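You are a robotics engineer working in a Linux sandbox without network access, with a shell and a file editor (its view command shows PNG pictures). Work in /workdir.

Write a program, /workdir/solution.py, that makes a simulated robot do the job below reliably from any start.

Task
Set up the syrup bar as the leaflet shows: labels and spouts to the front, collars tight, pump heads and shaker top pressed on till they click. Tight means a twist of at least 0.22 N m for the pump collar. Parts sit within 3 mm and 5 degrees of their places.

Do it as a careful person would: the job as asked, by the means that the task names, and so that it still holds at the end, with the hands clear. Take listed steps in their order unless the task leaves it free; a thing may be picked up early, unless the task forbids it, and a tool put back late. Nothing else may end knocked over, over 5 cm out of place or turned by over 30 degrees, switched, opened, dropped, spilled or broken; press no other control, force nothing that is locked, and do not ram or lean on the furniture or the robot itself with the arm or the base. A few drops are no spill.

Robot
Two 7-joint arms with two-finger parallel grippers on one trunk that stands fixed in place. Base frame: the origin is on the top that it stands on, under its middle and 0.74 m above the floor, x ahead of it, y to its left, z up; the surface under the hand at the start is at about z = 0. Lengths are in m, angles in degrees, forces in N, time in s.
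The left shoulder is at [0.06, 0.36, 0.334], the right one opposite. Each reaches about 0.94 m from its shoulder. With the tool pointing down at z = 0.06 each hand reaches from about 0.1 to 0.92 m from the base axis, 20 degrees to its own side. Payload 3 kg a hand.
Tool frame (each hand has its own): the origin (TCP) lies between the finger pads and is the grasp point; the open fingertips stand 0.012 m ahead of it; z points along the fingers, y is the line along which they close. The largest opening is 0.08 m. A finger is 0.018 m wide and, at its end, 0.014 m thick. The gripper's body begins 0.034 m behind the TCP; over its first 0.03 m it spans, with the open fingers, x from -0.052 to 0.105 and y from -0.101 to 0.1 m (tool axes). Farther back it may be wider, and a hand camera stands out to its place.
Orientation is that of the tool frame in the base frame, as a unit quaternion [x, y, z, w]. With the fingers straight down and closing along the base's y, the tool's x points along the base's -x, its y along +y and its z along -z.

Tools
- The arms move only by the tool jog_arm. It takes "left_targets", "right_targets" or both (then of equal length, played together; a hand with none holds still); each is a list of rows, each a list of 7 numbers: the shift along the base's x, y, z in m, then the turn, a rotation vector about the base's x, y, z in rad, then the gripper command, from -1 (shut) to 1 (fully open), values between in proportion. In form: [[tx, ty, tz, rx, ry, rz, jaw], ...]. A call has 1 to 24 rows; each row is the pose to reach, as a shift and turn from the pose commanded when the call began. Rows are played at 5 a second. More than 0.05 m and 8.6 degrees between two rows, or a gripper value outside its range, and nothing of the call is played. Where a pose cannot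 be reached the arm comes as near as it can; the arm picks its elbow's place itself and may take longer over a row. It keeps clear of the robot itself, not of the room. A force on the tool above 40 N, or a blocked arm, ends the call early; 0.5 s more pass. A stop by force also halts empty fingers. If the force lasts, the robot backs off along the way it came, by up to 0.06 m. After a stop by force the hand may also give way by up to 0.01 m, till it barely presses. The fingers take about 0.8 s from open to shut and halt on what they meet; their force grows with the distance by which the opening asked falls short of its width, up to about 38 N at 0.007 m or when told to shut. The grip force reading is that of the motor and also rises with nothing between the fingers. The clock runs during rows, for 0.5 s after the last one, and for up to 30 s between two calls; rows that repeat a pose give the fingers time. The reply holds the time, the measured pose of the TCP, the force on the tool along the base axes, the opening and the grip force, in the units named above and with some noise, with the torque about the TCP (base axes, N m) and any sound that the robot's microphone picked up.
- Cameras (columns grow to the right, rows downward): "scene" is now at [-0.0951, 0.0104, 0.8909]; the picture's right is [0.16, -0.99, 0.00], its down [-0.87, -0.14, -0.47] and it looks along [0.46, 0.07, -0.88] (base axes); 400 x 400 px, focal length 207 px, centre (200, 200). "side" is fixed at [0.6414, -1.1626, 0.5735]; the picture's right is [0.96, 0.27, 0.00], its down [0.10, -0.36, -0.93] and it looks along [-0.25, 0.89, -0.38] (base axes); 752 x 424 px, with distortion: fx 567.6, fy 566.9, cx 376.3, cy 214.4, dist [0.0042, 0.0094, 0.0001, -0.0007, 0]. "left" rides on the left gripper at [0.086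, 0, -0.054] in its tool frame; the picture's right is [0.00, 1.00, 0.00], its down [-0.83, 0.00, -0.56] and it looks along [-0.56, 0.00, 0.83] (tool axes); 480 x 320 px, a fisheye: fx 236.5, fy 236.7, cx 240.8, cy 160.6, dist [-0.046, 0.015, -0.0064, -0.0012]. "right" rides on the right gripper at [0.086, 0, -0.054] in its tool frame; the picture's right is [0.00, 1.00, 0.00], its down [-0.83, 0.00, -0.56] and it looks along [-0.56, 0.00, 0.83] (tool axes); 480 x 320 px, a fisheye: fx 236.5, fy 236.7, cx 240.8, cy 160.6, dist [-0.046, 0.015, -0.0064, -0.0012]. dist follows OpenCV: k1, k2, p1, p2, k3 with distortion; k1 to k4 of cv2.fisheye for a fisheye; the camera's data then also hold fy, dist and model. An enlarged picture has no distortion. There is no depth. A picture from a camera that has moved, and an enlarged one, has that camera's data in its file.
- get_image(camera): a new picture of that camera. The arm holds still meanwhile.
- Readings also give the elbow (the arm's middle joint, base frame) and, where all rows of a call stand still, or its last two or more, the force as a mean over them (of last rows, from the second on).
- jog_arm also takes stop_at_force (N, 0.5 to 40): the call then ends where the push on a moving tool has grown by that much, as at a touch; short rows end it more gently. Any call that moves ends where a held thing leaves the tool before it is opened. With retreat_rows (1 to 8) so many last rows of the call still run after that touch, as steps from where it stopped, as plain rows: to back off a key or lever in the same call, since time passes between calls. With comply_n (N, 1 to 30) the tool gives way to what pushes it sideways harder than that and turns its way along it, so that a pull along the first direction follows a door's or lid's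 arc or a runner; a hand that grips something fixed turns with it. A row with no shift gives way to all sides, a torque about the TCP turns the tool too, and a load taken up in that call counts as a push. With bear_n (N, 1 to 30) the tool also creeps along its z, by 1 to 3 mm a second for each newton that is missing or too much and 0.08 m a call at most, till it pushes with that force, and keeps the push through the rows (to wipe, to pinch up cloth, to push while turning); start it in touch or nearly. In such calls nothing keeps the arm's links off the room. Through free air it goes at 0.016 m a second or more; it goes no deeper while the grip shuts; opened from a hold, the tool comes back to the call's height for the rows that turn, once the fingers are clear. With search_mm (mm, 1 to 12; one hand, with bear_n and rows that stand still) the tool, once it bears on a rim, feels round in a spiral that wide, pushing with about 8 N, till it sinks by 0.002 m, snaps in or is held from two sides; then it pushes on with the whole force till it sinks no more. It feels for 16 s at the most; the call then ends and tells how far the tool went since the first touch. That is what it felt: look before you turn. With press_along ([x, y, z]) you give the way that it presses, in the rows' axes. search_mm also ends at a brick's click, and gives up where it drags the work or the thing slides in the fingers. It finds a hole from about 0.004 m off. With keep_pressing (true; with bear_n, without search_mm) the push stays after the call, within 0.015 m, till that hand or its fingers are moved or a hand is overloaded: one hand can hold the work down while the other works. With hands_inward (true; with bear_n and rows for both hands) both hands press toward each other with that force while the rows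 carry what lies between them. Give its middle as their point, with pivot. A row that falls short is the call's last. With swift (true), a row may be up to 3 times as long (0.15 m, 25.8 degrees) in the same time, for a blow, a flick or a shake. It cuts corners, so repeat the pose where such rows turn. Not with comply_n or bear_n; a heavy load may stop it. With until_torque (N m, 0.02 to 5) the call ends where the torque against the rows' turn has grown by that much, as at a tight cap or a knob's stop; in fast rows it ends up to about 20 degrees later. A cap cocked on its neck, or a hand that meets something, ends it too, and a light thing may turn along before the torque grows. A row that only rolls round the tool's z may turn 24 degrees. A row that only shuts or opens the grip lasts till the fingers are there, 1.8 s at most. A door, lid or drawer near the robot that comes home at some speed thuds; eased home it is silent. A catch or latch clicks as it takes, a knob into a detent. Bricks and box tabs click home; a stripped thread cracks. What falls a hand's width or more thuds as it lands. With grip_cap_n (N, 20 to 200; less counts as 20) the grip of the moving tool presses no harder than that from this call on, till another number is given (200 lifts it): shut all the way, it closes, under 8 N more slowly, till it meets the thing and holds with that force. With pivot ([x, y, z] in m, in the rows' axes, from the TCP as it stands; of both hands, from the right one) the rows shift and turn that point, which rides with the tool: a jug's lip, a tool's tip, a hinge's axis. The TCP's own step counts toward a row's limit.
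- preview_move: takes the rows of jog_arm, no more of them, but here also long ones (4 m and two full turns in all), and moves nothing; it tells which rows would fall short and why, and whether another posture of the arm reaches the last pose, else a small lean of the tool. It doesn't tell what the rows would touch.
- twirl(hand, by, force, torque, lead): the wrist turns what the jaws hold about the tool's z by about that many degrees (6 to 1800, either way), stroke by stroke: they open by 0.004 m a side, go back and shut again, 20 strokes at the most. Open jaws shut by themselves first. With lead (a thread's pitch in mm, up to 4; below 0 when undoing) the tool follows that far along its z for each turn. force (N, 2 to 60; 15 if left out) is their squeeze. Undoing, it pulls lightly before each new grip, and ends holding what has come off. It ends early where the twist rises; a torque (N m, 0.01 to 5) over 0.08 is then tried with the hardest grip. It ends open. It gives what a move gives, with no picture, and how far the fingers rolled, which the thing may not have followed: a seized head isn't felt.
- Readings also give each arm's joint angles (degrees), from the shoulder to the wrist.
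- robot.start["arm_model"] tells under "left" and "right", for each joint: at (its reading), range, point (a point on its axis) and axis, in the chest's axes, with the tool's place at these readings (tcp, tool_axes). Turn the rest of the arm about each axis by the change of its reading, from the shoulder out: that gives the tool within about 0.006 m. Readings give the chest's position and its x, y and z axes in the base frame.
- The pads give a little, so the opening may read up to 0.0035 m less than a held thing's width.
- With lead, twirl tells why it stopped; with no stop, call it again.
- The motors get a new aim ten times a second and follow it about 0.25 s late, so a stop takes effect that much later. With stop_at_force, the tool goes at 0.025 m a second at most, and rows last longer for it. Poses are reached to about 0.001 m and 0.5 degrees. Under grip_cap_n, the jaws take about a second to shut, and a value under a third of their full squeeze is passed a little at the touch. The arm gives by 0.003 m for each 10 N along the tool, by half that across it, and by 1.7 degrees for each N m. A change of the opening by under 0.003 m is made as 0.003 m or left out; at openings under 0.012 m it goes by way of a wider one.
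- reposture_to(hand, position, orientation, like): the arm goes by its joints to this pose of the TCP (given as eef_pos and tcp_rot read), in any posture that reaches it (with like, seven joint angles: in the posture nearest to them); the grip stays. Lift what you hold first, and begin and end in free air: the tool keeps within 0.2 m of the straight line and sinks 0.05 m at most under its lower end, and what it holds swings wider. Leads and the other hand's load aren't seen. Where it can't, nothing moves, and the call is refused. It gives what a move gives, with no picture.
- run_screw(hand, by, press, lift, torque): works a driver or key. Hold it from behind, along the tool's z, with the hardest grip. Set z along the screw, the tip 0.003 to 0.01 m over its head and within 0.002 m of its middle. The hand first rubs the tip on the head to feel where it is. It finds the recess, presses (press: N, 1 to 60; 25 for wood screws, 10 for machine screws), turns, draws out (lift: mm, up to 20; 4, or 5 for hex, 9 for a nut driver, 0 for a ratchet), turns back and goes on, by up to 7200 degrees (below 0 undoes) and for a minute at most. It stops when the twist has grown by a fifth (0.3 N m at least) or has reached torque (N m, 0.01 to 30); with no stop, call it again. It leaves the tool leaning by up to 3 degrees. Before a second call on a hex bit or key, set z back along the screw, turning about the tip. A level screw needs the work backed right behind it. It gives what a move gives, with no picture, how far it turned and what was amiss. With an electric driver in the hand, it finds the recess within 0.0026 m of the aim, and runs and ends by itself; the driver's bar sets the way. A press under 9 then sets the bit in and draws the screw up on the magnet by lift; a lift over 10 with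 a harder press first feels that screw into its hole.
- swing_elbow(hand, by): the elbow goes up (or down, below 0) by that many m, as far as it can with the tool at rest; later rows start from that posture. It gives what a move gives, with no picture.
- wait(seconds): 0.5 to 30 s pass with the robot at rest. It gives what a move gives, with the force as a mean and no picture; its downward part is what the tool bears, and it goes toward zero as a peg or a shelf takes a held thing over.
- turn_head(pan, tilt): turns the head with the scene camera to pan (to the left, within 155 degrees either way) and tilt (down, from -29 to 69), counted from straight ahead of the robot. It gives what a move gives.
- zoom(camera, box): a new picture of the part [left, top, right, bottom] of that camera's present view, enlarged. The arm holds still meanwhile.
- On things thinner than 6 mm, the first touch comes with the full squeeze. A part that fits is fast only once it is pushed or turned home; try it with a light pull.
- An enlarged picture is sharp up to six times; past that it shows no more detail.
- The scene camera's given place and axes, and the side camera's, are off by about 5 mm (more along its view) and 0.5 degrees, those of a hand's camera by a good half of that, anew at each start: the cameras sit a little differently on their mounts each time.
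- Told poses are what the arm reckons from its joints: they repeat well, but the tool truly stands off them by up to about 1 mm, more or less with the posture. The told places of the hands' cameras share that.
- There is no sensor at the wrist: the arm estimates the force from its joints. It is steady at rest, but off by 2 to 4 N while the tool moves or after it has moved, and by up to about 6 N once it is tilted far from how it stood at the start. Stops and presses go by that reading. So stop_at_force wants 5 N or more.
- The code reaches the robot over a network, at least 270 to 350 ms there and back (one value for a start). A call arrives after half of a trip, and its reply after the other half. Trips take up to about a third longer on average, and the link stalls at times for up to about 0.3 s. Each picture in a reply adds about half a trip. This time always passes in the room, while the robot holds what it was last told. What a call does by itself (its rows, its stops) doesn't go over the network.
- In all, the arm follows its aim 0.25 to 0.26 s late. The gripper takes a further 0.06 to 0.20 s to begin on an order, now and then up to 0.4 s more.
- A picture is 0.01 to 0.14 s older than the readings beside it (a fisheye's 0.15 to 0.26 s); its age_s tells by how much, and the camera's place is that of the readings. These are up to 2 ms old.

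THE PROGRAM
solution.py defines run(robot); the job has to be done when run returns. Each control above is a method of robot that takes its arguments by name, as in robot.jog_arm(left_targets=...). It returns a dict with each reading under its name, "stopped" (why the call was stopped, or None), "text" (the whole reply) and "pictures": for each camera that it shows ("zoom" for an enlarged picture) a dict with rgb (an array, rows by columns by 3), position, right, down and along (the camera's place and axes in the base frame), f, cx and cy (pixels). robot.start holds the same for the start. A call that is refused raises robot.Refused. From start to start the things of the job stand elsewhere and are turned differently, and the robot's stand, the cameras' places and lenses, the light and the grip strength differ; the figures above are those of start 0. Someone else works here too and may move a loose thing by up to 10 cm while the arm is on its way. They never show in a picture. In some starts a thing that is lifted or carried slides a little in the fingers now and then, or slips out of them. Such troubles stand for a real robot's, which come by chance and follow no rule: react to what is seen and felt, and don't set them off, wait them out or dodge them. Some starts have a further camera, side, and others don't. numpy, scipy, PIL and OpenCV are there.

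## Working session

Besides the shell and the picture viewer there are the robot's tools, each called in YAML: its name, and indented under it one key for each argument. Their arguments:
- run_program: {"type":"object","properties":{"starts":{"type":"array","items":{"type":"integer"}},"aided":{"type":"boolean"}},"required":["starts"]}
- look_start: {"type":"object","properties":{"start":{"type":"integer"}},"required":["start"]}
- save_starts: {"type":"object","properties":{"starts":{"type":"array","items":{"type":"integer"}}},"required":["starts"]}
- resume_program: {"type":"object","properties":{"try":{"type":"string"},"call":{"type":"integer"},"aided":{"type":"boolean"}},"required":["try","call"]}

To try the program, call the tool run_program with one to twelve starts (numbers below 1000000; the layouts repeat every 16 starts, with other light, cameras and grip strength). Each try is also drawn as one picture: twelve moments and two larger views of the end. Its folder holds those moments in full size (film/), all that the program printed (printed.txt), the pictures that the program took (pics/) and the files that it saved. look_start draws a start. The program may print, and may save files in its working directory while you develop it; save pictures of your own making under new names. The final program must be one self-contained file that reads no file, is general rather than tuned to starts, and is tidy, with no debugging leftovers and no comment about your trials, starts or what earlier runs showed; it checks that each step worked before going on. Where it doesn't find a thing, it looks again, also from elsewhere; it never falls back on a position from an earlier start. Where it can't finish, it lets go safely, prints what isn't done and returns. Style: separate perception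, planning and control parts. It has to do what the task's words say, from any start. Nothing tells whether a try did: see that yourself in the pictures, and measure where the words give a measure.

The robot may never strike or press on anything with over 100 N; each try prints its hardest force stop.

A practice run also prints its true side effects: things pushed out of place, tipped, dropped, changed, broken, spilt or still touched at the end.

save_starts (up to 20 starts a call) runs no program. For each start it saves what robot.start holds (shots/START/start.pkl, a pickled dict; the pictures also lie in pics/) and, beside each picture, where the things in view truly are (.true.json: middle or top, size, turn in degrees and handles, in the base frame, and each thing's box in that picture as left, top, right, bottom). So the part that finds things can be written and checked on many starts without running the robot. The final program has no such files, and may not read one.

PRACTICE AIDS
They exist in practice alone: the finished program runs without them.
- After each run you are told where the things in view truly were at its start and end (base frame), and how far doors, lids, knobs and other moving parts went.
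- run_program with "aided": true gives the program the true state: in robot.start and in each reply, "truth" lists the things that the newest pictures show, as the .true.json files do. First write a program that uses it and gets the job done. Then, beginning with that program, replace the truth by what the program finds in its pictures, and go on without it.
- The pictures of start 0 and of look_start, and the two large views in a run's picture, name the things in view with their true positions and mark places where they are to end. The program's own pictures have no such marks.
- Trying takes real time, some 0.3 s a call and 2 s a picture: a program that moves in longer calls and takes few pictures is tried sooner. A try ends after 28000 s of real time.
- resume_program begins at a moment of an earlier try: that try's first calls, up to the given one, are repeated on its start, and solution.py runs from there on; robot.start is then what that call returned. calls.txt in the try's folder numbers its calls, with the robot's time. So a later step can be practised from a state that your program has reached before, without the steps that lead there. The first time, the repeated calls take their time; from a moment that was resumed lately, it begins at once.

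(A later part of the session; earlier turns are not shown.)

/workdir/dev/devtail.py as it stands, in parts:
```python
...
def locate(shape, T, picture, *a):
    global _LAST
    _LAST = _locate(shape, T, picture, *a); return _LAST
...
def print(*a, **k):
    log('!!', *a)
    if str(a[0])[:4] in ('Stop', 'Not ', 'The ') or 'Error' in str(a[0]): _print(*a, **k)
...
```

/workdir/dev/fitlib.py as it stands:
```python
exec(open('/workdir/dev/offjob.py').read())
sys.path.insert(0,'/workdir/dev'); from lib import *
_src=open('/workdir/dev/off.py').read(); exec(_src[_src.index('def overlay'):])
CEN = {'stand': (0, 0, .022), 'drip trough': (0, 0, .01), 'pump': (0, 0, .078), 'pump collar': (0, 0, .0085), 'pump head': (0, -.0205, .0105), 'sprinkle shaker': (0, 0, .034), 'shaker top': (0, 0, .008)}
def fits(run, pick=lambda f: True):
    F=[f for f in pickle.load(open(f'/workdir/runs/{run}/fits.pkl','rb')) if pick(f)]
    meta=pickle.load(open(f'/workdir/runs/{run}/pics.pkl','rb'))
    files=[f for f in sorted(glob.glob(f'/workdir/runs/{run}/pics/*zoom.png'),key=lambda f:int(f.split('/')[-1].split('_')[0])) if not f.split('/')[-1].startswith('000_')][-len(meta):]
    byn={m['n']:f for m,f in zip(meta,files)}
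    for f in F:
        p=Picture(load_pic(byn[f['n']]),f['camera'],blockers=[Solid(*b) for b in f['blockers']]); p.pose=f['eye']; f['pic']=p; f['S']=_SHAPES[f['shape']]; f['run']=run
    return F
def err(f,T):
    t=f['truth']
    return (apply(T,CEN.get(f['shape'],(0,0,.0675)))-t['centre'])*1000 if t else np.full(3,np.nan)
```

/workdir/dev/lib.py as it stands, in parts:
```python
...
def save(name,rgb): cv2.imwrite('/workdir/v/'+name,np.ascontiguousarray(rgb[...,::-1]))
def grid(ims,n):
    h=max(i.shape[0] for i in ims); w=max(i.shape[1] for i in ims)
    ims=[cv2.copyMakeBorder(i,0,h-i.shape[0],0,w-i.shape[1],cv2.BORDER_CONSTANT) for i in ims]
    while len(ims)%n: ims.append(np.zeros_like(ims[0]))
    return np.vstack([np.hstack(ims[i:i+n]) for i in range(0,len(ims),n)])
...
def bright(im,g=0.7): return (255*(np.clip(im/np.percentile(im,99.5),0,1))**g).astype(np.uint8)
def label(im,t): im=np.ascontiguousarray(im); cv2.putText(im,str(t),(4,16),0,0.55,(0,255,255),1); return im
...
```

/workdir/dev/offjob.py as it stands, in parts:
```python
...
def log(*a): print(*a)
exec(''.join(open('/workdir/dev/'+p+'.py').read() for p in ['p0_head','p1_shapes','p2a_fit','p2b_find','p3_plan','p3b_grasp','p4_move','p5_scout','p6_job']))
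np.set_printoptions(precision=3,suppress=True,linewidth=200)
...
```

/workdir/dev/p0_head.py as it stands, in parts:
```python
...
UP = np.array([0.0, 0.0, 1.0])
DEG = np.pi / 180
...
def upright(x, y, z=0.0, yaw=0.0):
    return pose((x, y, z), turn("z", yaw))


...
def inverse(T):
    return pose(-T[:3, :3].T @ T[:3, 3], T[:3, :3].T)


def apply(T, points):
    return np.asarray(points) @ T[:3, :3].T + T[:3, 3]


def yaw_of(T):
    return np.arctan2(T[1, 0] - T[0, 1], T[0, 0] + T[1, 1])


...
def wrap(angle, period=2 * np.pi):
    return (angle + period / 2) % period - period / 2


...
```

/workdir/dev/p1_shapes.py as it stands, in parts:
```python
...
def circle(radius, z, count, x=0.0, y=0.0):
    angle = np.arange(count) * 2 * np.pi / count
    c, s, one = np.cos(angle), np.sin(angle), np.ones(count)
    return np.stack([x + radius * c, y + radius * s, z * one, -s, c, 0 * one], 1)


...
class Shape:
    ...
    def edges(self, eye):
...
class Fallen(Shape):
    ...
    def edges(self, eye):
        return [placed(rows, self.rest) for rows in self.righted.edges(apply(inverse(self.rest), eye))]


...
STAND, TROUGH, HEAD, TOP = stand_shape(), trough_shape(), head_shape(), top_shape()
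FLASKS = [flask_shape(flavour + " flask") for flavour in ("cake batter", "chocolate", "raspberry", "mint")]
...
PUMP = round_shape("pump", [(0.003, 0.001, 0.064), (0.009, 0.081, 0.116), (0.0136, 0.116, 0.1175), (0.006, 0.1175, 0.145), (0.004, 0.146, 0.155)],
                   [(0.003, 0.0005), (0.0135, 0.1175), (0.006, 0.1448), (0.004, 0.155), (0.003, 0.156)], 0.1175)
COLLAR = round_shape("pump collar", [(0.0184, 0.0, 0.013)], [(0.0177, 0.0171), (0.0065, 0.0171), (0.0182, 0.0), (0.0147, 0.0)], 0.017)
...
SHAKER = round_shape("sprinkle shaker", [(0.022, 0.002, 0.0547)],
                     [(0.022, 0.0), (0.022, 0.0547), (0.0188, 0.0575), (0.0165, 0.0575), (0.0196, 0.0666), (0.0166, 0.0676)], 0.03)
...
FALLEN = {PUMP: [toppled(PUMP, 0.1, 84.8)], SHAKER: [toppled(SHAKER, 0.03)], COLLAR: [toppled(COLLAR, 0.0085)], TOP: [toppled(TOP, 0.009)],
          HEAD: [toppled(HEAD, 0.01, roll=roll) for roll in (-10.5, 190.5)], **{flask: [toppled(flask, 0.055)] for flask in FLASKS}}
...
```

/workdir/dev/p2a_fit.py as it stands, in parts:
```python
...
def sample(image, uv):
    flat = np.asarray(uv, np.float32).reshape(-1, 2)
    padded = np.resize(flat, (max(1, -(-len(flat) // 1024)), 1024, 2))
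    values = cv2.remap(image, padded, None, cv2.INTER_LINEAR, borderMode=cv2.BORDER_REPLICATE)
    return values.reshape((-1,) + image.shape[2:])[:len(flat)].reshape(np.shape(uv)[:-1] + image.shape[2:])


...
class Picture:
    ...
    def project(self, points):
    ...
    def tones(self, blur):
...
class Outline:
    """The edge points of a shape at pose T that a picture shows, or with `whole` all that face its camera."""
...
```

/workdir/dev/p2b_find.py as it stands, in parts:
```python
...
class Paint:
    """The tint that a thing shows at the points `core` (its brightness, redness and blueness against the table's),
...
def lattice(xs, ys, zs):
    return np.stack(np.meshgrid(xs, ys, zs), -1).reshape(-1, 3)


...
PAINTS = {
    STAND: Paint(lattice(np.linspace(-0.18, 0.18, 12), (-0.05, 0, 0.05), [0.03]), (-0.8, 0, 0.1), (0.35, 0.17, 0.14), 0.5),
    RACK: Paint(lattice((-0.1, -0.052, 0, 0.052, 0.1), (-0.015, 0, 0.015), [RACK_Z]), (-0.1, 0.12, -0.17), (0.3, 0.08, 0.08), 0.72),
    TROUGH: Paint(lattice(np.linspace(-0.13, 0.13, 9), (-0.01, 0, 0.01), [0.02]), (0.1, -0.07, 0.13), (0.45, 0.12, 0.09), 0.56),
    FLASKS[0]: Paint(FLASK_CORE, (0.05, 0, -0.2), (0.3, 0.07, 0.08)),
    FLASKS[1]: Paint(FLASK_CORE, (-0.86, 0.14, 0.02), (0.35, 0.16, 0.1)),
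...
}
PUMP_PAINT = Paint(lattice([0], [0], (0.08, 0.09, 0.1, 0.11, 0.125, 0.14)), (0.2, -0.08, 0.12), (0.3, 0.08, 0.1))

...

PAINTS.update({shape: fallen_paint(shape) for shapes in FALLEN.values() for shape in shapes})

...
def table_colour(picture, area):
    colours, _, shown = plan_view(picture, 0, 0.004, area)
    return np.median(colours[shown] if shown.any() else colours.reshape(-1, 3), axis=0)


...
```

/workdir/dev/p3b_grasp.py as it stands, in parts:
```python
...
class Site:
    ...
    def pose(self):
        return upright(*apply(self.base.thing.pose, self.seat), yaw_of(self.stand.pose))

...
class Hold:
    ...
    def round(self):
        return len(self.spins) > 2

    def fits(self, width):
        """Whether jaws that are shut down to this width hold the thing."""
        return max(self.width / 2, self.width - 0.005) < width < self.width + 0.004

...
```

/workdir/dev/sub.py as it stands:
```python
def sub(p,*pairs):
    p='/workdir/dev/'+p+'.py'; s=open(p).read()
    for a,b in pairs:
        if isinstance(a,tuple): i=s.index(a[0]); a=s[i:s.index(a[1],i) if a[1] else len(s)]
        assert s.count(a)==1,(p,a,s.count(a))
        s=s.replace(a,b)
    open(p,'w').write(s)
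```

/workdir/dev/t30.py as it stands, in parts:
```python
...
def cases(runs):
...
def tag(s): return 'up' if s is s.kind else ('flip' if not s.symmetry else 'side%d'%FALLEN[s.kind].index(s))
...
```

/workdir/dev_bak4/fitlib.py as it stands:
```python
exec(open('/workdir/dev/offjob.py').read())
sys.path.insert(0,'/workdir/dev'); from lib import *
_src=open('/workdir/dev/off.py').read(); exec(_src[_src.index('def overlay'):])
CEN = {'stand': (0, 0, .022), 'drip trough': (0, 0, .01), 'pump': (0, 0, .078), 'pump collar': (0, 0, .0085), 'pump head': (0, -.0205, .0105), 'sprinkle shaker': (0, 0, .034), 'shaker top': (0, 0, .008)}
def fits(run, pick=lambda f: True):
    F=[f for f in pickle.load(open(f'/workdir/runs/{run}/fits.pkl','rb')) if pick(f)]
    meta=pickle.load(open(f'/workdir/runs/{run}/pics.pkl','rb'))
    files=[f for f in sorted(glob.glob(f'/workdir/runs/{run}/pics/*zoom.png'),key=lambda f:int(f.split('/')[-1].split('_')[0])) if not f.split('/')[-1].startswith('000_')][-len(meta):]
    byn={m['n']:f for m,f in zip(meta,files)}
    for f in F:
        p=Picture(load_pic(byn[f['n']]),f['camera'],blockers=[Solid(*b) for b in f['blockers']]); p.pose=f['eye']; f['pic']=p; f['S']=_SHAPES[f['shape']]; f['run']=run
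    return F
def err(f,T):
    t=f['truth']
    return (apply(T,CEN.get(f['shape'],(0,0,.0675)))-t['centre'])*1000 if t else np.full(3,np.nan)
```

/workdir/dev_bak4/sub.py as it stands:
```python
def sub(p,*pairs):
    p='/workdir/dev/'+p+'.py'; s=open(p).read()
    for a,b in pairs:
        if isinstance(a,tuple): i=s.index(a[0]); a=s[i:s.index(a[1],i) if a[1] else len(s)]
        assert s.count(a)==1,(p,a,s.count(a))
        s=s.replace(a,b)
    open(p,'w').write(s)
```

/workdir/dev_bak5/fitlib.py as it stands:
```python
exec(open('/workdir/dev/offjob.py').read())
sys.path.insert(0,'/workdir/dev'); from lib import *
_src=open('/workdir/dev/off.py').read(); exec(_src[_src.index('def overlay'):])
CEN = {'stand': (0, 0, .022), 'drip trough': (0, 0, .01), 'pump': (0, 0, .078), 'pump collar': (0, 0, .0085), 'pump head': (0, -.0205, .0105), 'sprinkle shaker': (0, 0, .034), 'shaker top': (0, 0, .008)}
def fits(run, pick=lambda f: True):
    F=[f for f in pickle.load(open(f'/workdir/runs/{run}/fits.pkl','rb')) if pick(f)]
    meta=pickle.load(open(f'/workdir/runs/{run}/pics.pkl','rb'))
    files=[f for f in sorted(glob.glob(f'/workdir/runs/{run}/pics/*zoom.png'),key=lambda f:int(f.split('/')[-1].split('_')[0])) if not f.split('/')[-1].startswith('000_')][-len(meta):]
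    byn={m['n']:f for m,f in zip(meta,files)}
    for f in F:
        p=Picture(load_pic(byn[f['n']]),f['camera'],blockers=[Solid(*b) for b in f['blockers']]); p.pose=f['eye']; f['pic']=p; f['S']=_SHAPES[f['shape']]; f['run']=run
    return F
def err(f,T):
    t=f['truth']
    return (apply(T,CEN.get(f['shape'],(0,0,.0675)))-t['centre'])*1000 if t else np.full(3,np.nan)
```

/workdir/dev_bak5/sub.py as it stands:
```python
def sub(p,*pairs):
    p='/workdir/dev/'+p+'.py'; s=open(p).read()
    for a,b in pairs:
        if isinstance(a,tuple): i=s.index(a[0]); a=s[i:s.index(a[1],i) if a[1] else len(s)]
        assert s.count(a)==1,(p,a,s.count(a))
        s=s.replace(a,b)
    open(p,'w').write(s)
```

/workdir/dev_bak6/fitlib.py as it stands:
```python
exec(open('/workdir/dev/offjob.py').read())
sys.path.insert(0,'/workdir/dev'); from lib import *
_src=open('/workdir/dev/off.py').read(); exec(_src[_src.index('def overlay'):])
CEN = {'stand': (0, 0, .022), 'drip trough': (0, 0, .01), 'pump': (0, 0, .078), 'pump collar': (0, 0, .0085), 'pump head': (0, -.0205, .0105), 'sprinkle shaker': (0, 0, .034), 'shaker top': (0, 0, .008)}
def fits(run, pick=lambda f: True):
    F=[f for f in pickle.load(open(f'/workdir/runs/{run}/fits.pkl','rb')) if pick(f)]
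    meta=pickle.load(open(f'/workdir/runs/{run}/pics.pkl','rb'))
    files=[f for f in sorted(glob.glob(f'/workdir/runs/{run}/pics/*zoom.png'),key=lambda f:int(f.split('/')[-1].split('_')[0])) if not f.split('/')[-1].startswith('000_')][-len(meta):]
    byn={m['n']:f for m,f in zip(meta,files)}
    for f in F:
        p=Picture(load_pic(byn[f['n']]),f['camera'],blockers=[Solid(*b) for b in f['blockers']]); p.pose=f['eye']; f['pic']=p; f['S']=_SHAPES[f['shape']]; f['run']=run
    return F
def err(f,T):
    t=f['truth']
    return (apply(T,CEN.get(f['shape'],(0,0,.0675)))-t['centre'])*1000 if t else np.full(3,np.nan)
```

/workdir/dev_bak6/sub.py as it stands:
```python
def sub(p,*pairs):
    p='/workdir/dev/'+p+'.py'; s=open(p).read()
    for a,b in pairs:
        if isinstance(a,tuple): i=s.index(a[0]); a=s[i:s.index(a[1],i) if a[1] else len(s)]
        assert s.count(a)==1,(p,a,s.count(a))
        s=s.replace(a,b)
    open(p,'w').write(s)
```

```bash
cd /workdir && cat > dev/t31.py <<'E'
exec(open('/workdir/dev/t30.py').read().split("if __name__")[0])
if sys.argv[1]=='tint':
  for c in cases(['030_start'+r for r in '112 114 117 120 121 127'.split()]):
    S=c['shape']
    if S not in (COLLAR,SHAKER,HEAD,PUMP,*FLASKS) or not c['tilt']: continue
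    s=FALLEN[S][-1 if c['tilt']==180 else 0]; q=c['pics'][1]
    f,s=max(((locate(s,upright(*c['centre'][:2]),q,.025,np.pi),s) for s in ([s] if S is not HEAD else FALLEN[S])),key=lambda r:r[0].support); out=[]
    for p in c['pics']:
        pt=f.pose[:2,3]; table=table_colour(p,np.column_stack([pt-.1,pt+.1]))
        col=np.median(sample(p.tones(1).image,p.project(apply(f.pose,PAINTS[s].core))),axis=0)
        out.append(((col-table)@[[1/3,1,0],[1/3,-1,-1],[1/3,0,1]]).round(2).tolist())
    print(S.name[-6:],tag(s),c['run'][9:],c['pics'][0].n,round(locate(s,f.pose,c['pics'][0],.005,.2).support,2),out)
else:
  for run in ('029_start112','029_start121','029_start118','029_start127','029_start99'):
    for f in fits(run,lambda f:f['kind']=='rest' and f['shape'] in('pump collar','shaker top') and not f['placed'])[::3]:
        S=f['S']; print(run[9:],f['n'],S.name[-6:],' '.join(f'{tag(s)}:{locate(s,f["fit"],f["pic"],.012,np.pi).support:.2f}' for s in [S]+FALLEN[S]),end=' | ')
    print()
E
export OMP_NUM_THREADS=1 OPENBLAS_NUM_THREADS=1; (python3 dev/t31.py tint > /tmp/o1 2>&1 & python3 dev/t31.py up > /tmp/o2 2>&1; wait); sort /tmp/o1; cat /tmp/o2
```

```text
 flask side0 120 245 0.66 [[-0.18, -0.26, -0.15], [-0.52, -0.16, -0.38], [-0.31, -0.41, -0.35]]
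 flask side0 127 293 0.64 [[-0.31, -0.37, -0.24], [-0.39, -0.25, -0.13], [-0.47, -0.44, -0.32]]
collar flip 112 134 0.56 [[-0.98, 0.32, -0.53], [-0.82, 0.34, -0.69], [-0.95, 0.31, -0.55]]
collar flip 114 104 0.69 [[-0.91, 0.26, -0.63], [-0.8, 0.21, -0.8], [-0.84, 0.24, -0.64]]
collar flip 114 157 0.68 [[-1.0, 0.26, -0.68], [-0.95, 0.32, -0.63], [-0.74, 0.15, -0.86]]
collar flip 114 214 0.63 [[-0.95, 0.16, -0.74], [-0.97, 0.29, -0.68], [-0.73, 0.12, -0.85]]
collar flip 117 96 0.67 [[-1.04, 0.32, -0.64], [-0.9, 0.27, -0.62], [-0.85, 0.31, -0.57]]
collar flip 120 105 0.64 [[-0.88, 0.08, -0.81], [-0.8, 0.31, -0.66], [-0.91, 0.29, -0.54]]
collar flip 121 75 0.63 [[-0.98, 0.33, -0.71], [-0.87, 0.31, -0.68], [-0.79, 0.28, -0.63]]
collar flip 127 117 0.68 [[-0.8, 0.22, -0.63], [-0.84, 0.27, -0.6], [-0.86, 0.47, -0.42]]
collar side0 112 190 0.54 [[-0.57, 0.2, -0.62], [-0.66, 0.21, -0.64], [-0.88, 0.35, -0.8]]
collar side0 117 157 0.49 [[-0.85, 0.26, -0.48], [-0.28, 0.11, -0.66], [-0.72, 0.24, -0.63]]
collar side0 120 149 0.72 [[-0.5, 0.19, -0.68], [-0.53, 0.21, -0.69], [-0.35, 0.16, -0.67]]
collar side0 120 172 0.58 [[-0.43, 0.15, -0.64], [-0.54, 0.17, -0.68], [-0.65, 0.32, -1.07]]
collar side0 121 124 0.59 [[-0.99, 0.31, -0.34], [-0.59, 0.19, -0.6], [-0.54, 0.22, -0.74]]
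collar side0 127 167 0.43 [[-0.5, 0.2, -0.55], [-0.61, 0.26, -0.61], [-0.88, 0.28, -0.61]]
p head side0 112 168 0.64 [[-0.72, -0.08, 0.17], [-1.01, -0.02, 0.16], [-0.81, -0.06, 0.15]]
p head side0 114 129 0.68 [[-0.97, -0.06, 0.17], [-1.21, 0.0, 0.12], [-0.56, -0.14, 0.19]]
p head side0 120 125 0.79 [[-0.75, -0.08, 0.15], [-0.85, -0.08, 0.15], [-1.04, 0.01, 0.15]]
p head side1 114 191 0.76 [[-0.78, -0.11, 0.17], [-0.84, -0.05, 0.12], [-0.72, -0.08, 0.15]]
p head side1 117 187 0.48 [[-1.11, -0.07, 0.16], [-0.86, -0.07, 0.17], [-0.9, -0.08, 0.14]]
p head side1 121 96 0.61 [[-1.23, 0.01, 0.12], [-0.82, -0.11, 0.18], [-0.74, -0.1, 0.18]]
p head side1 127 193 0.62 [[-0.94, -0.07, 0.18], [-1.24, 0.01, 0.13], [-0.97, -0.06, 0.16]]
pump side0 112 250 0.69 [[0.29, -0.07, 0.1], [0.31, -0.08, 0.1], [0.4, -0.1, 0.12]]
pump side0 114 259 0.59 [[0.41, -0.07, 0.13], [0.59, -0.1, 0.15], [0.59, -0.2, 0.32]]
pump side0 120 219 0.8 [[0.25, -0.1, 0.12], [0.24, -0.09, 0.11], [0.07, 0.06, 0.06]]
pump side0 127 269 0.5 [[0.28, -0.05, 0.1], [0.32, -0.01, 0.1], [0.18, 0.09, 0.08]]
shaker side0 112 226 0.43 [[0.02, 0.25, 0.16], [0.05, 0.14, 0.14], [0.09, 0.21, 0.22]]
shaker side0 120 199 0.39 [[-0.17, 0.35, 0.18], [-0.16, 0.21, 0.17], [-0.09, 0.24, 0.17]]
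shaker side0 127 243 0.4 [[0.15, 0.21, 0.19], [-0.03, 0.2, 0.13], [0.05, 0.23, 0.22]]
112 314 collar up:0.84 side0:0.32 flip:0.50 | 112 338 collar up:0.85 side0:0.42 flip:0.41 | 112 379 collar up:0.82 side0:0.33 flip:0.54 | 112 407 collar up:0.87 side0:0.38 flip:0.46 | 112 577 er top up:0.76 side0:0.18 flip:0.33 | 
121 274 collar up:0.81 side0:0.34 flip:0.47 | 121 306 collar up:0.84 side0:0.35 flip:0.45 | 121 355 collar up:0.77 side0:0.39 flip:0.53 | 121 379 collar up:0.81 side0:0.40 flip:0.53 | 121 533 er top up:0.86 side0:0.22 flip:0.40 | 
118 303 collar up:0.81 side0:0.46 flip:0.50 | 118 324 collar up:0.80 side0:0.40 flip:0.44 | 118 373 collar up:0.11 side0:0.14 flip:0.09 | 118 465 collar up:0.83 side0:0.28 flip:0.48 | 118 493 collar up:0.78 side0:0.36 flip:0.58 | 118 665 er top up:0.74 side0:0.25 flip:0.31 | 
127 283 collar up:0.82 side0:0.30 flip:0.44 | 127 307 collar up:0.81 side0:0.31 flip:0.44 | 127 344 collar up:0.80 side0:0.39 flip:0.47 | 127 366 collar up:0.84 side0:0.42 flip:0.44 | 
99 258 collar up:0.78 side0:0.36 flip:0.52 | 99 288 collar up:0.81 side0:0.52 flip:0.40 | 99 330 collar up:0.75 side0:0.39 flip:0.49 | 99 360 collar up:0.73 side0:0.41 flip:0.54 | 99 543 er top up:0.73 side0:0.18 flip:0.31 | 
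```

```bash
cd /workdir && python3 - <<'E'
exec(open('/workdir/dev/sub.py').read())
sub('p2b_find',(('PUMP_PAINT = ','PAINTS.update('),'''FALLEN_PAINTS = {PUMP: Paint(lattice([0], [0], (0.08, 0.09, 0.1, 0.11, 0.125, 0.14)), (0.3, -0.06, 0.11), (0.3, 0.1, 0.1)),
                 COLLAR: replace(PAINTS[COLLAR], tint=(-0.75, 0.25, -0.65))}


def fallen_paint(shape):
    """A fallen part shows its tint about its axis, and fewer of its edges."""
    paint = FALLEN_PAINTS.get(shape.kind) or PAINTS[shape.kind]
    heights = paint.core[:, 2] if shape.kind in [PUMP, *FLASKS] else apply(inverse(shape.rest), shape.lid * UP)[2]
    core = apply(shape.rest, paint.core * [0.5, 0.5, 0] + np.outer(heights, UP)) if shape.symmetry else paint.core
    return replace(paint, core=core, clarity=0.85 * paint.clarity)


'''))
E
cat > /tmp/t.py <<'E'
exec(open('/workdir/dev/t30.py').read().split("if __name__")[0])
ims=[]
for c in cases(['030_start'+r for r in '112 117 120 121 127'.split()]):
    if c['shape'] is not COLLAR or c['tilt']!=90: continue
    s=FALLEN[COLLAR][0]
    for q in c['pics']:
        f=locate(s,upright(*c['centre'][:2]),q,.012,np.pi); g=locate(s,f.pose@upright(0,0,0,np.pi),q,.003,5*DEG)
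        print(c['run'][9:],q.n,round(np.degrees(yaw_of(f.pose))),round(f.support,2),round(g.support,2),len(f.sure),len(g.sure),'view',round(np.degrees(wrap(yaw_of(f.pose)-np.arctan2(*(f.pose[:3,3]-q.eye)[1::-1])))))
        if q is not c['pics'][0] and len(ims)<12:
            uv=Outline(s,f.pose,q,True).uv; lo,hi=uv.min(0),uv.max(0); cc=(lo+hi)/2; r=(hi-lo).max()*.62; k=190/r
            M=np.array([[k,0,190-k*cc[0]],[0,k,190-k*cc[1]]]); im=cv2.warpAffine(bright(q.rgb),M,(380,380),flags=cv2.INTER_CUBIC)
            for u in Outline(s,f.pose,q).uv: cv2.circle(im,tuple(((u*k+M[:,2])*4).astype(int)),5,(0,0,255),-1,shift=2)
            ims.append(label(im,f"{c['run'][9:]}:{q.n}"))
save('a.png',grid(ims,4))
E
OMP_NUM_THREADS=1 python3 /tmp/t.py
```

```text
112 190 -30 0.66 0.54 106 122 view 34
112 193 149 0.82 0.75 62 60 view -91
112 197 -30 0.49 0.41 121 106 view 179
117 157 -120 0.53 0.48 123 107 view 148
117 160 60 0.65 0.64 61 60 view -91
117 163 -119 0.74 0.51 107 121 view 0
120 149 91 0.71 0.41 106 122 view 29
120 151 90 0.8 0.42 106 122 view -30
120 153 90 0.47 0.46 115 99 view -120
120 172 -101 0.57 0.52 107 123 view -57
120 176 -100 0.73 0.63 100 87 view -100
120 181 -101 0.49 0.46 121 107 view 169
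121 124 120 0.59 0.52 123 107 view -145
121 126 118 0.8 0.79 61 60 view -91
121 128 119 0.81 0.41 107 121 view 0
127 167 1 0.6 0.43 106 123 view 59
127 169 0 0.51 0.45 115 99 view 119
127 172 -179 0.47 0.41 106 122 view 32
```

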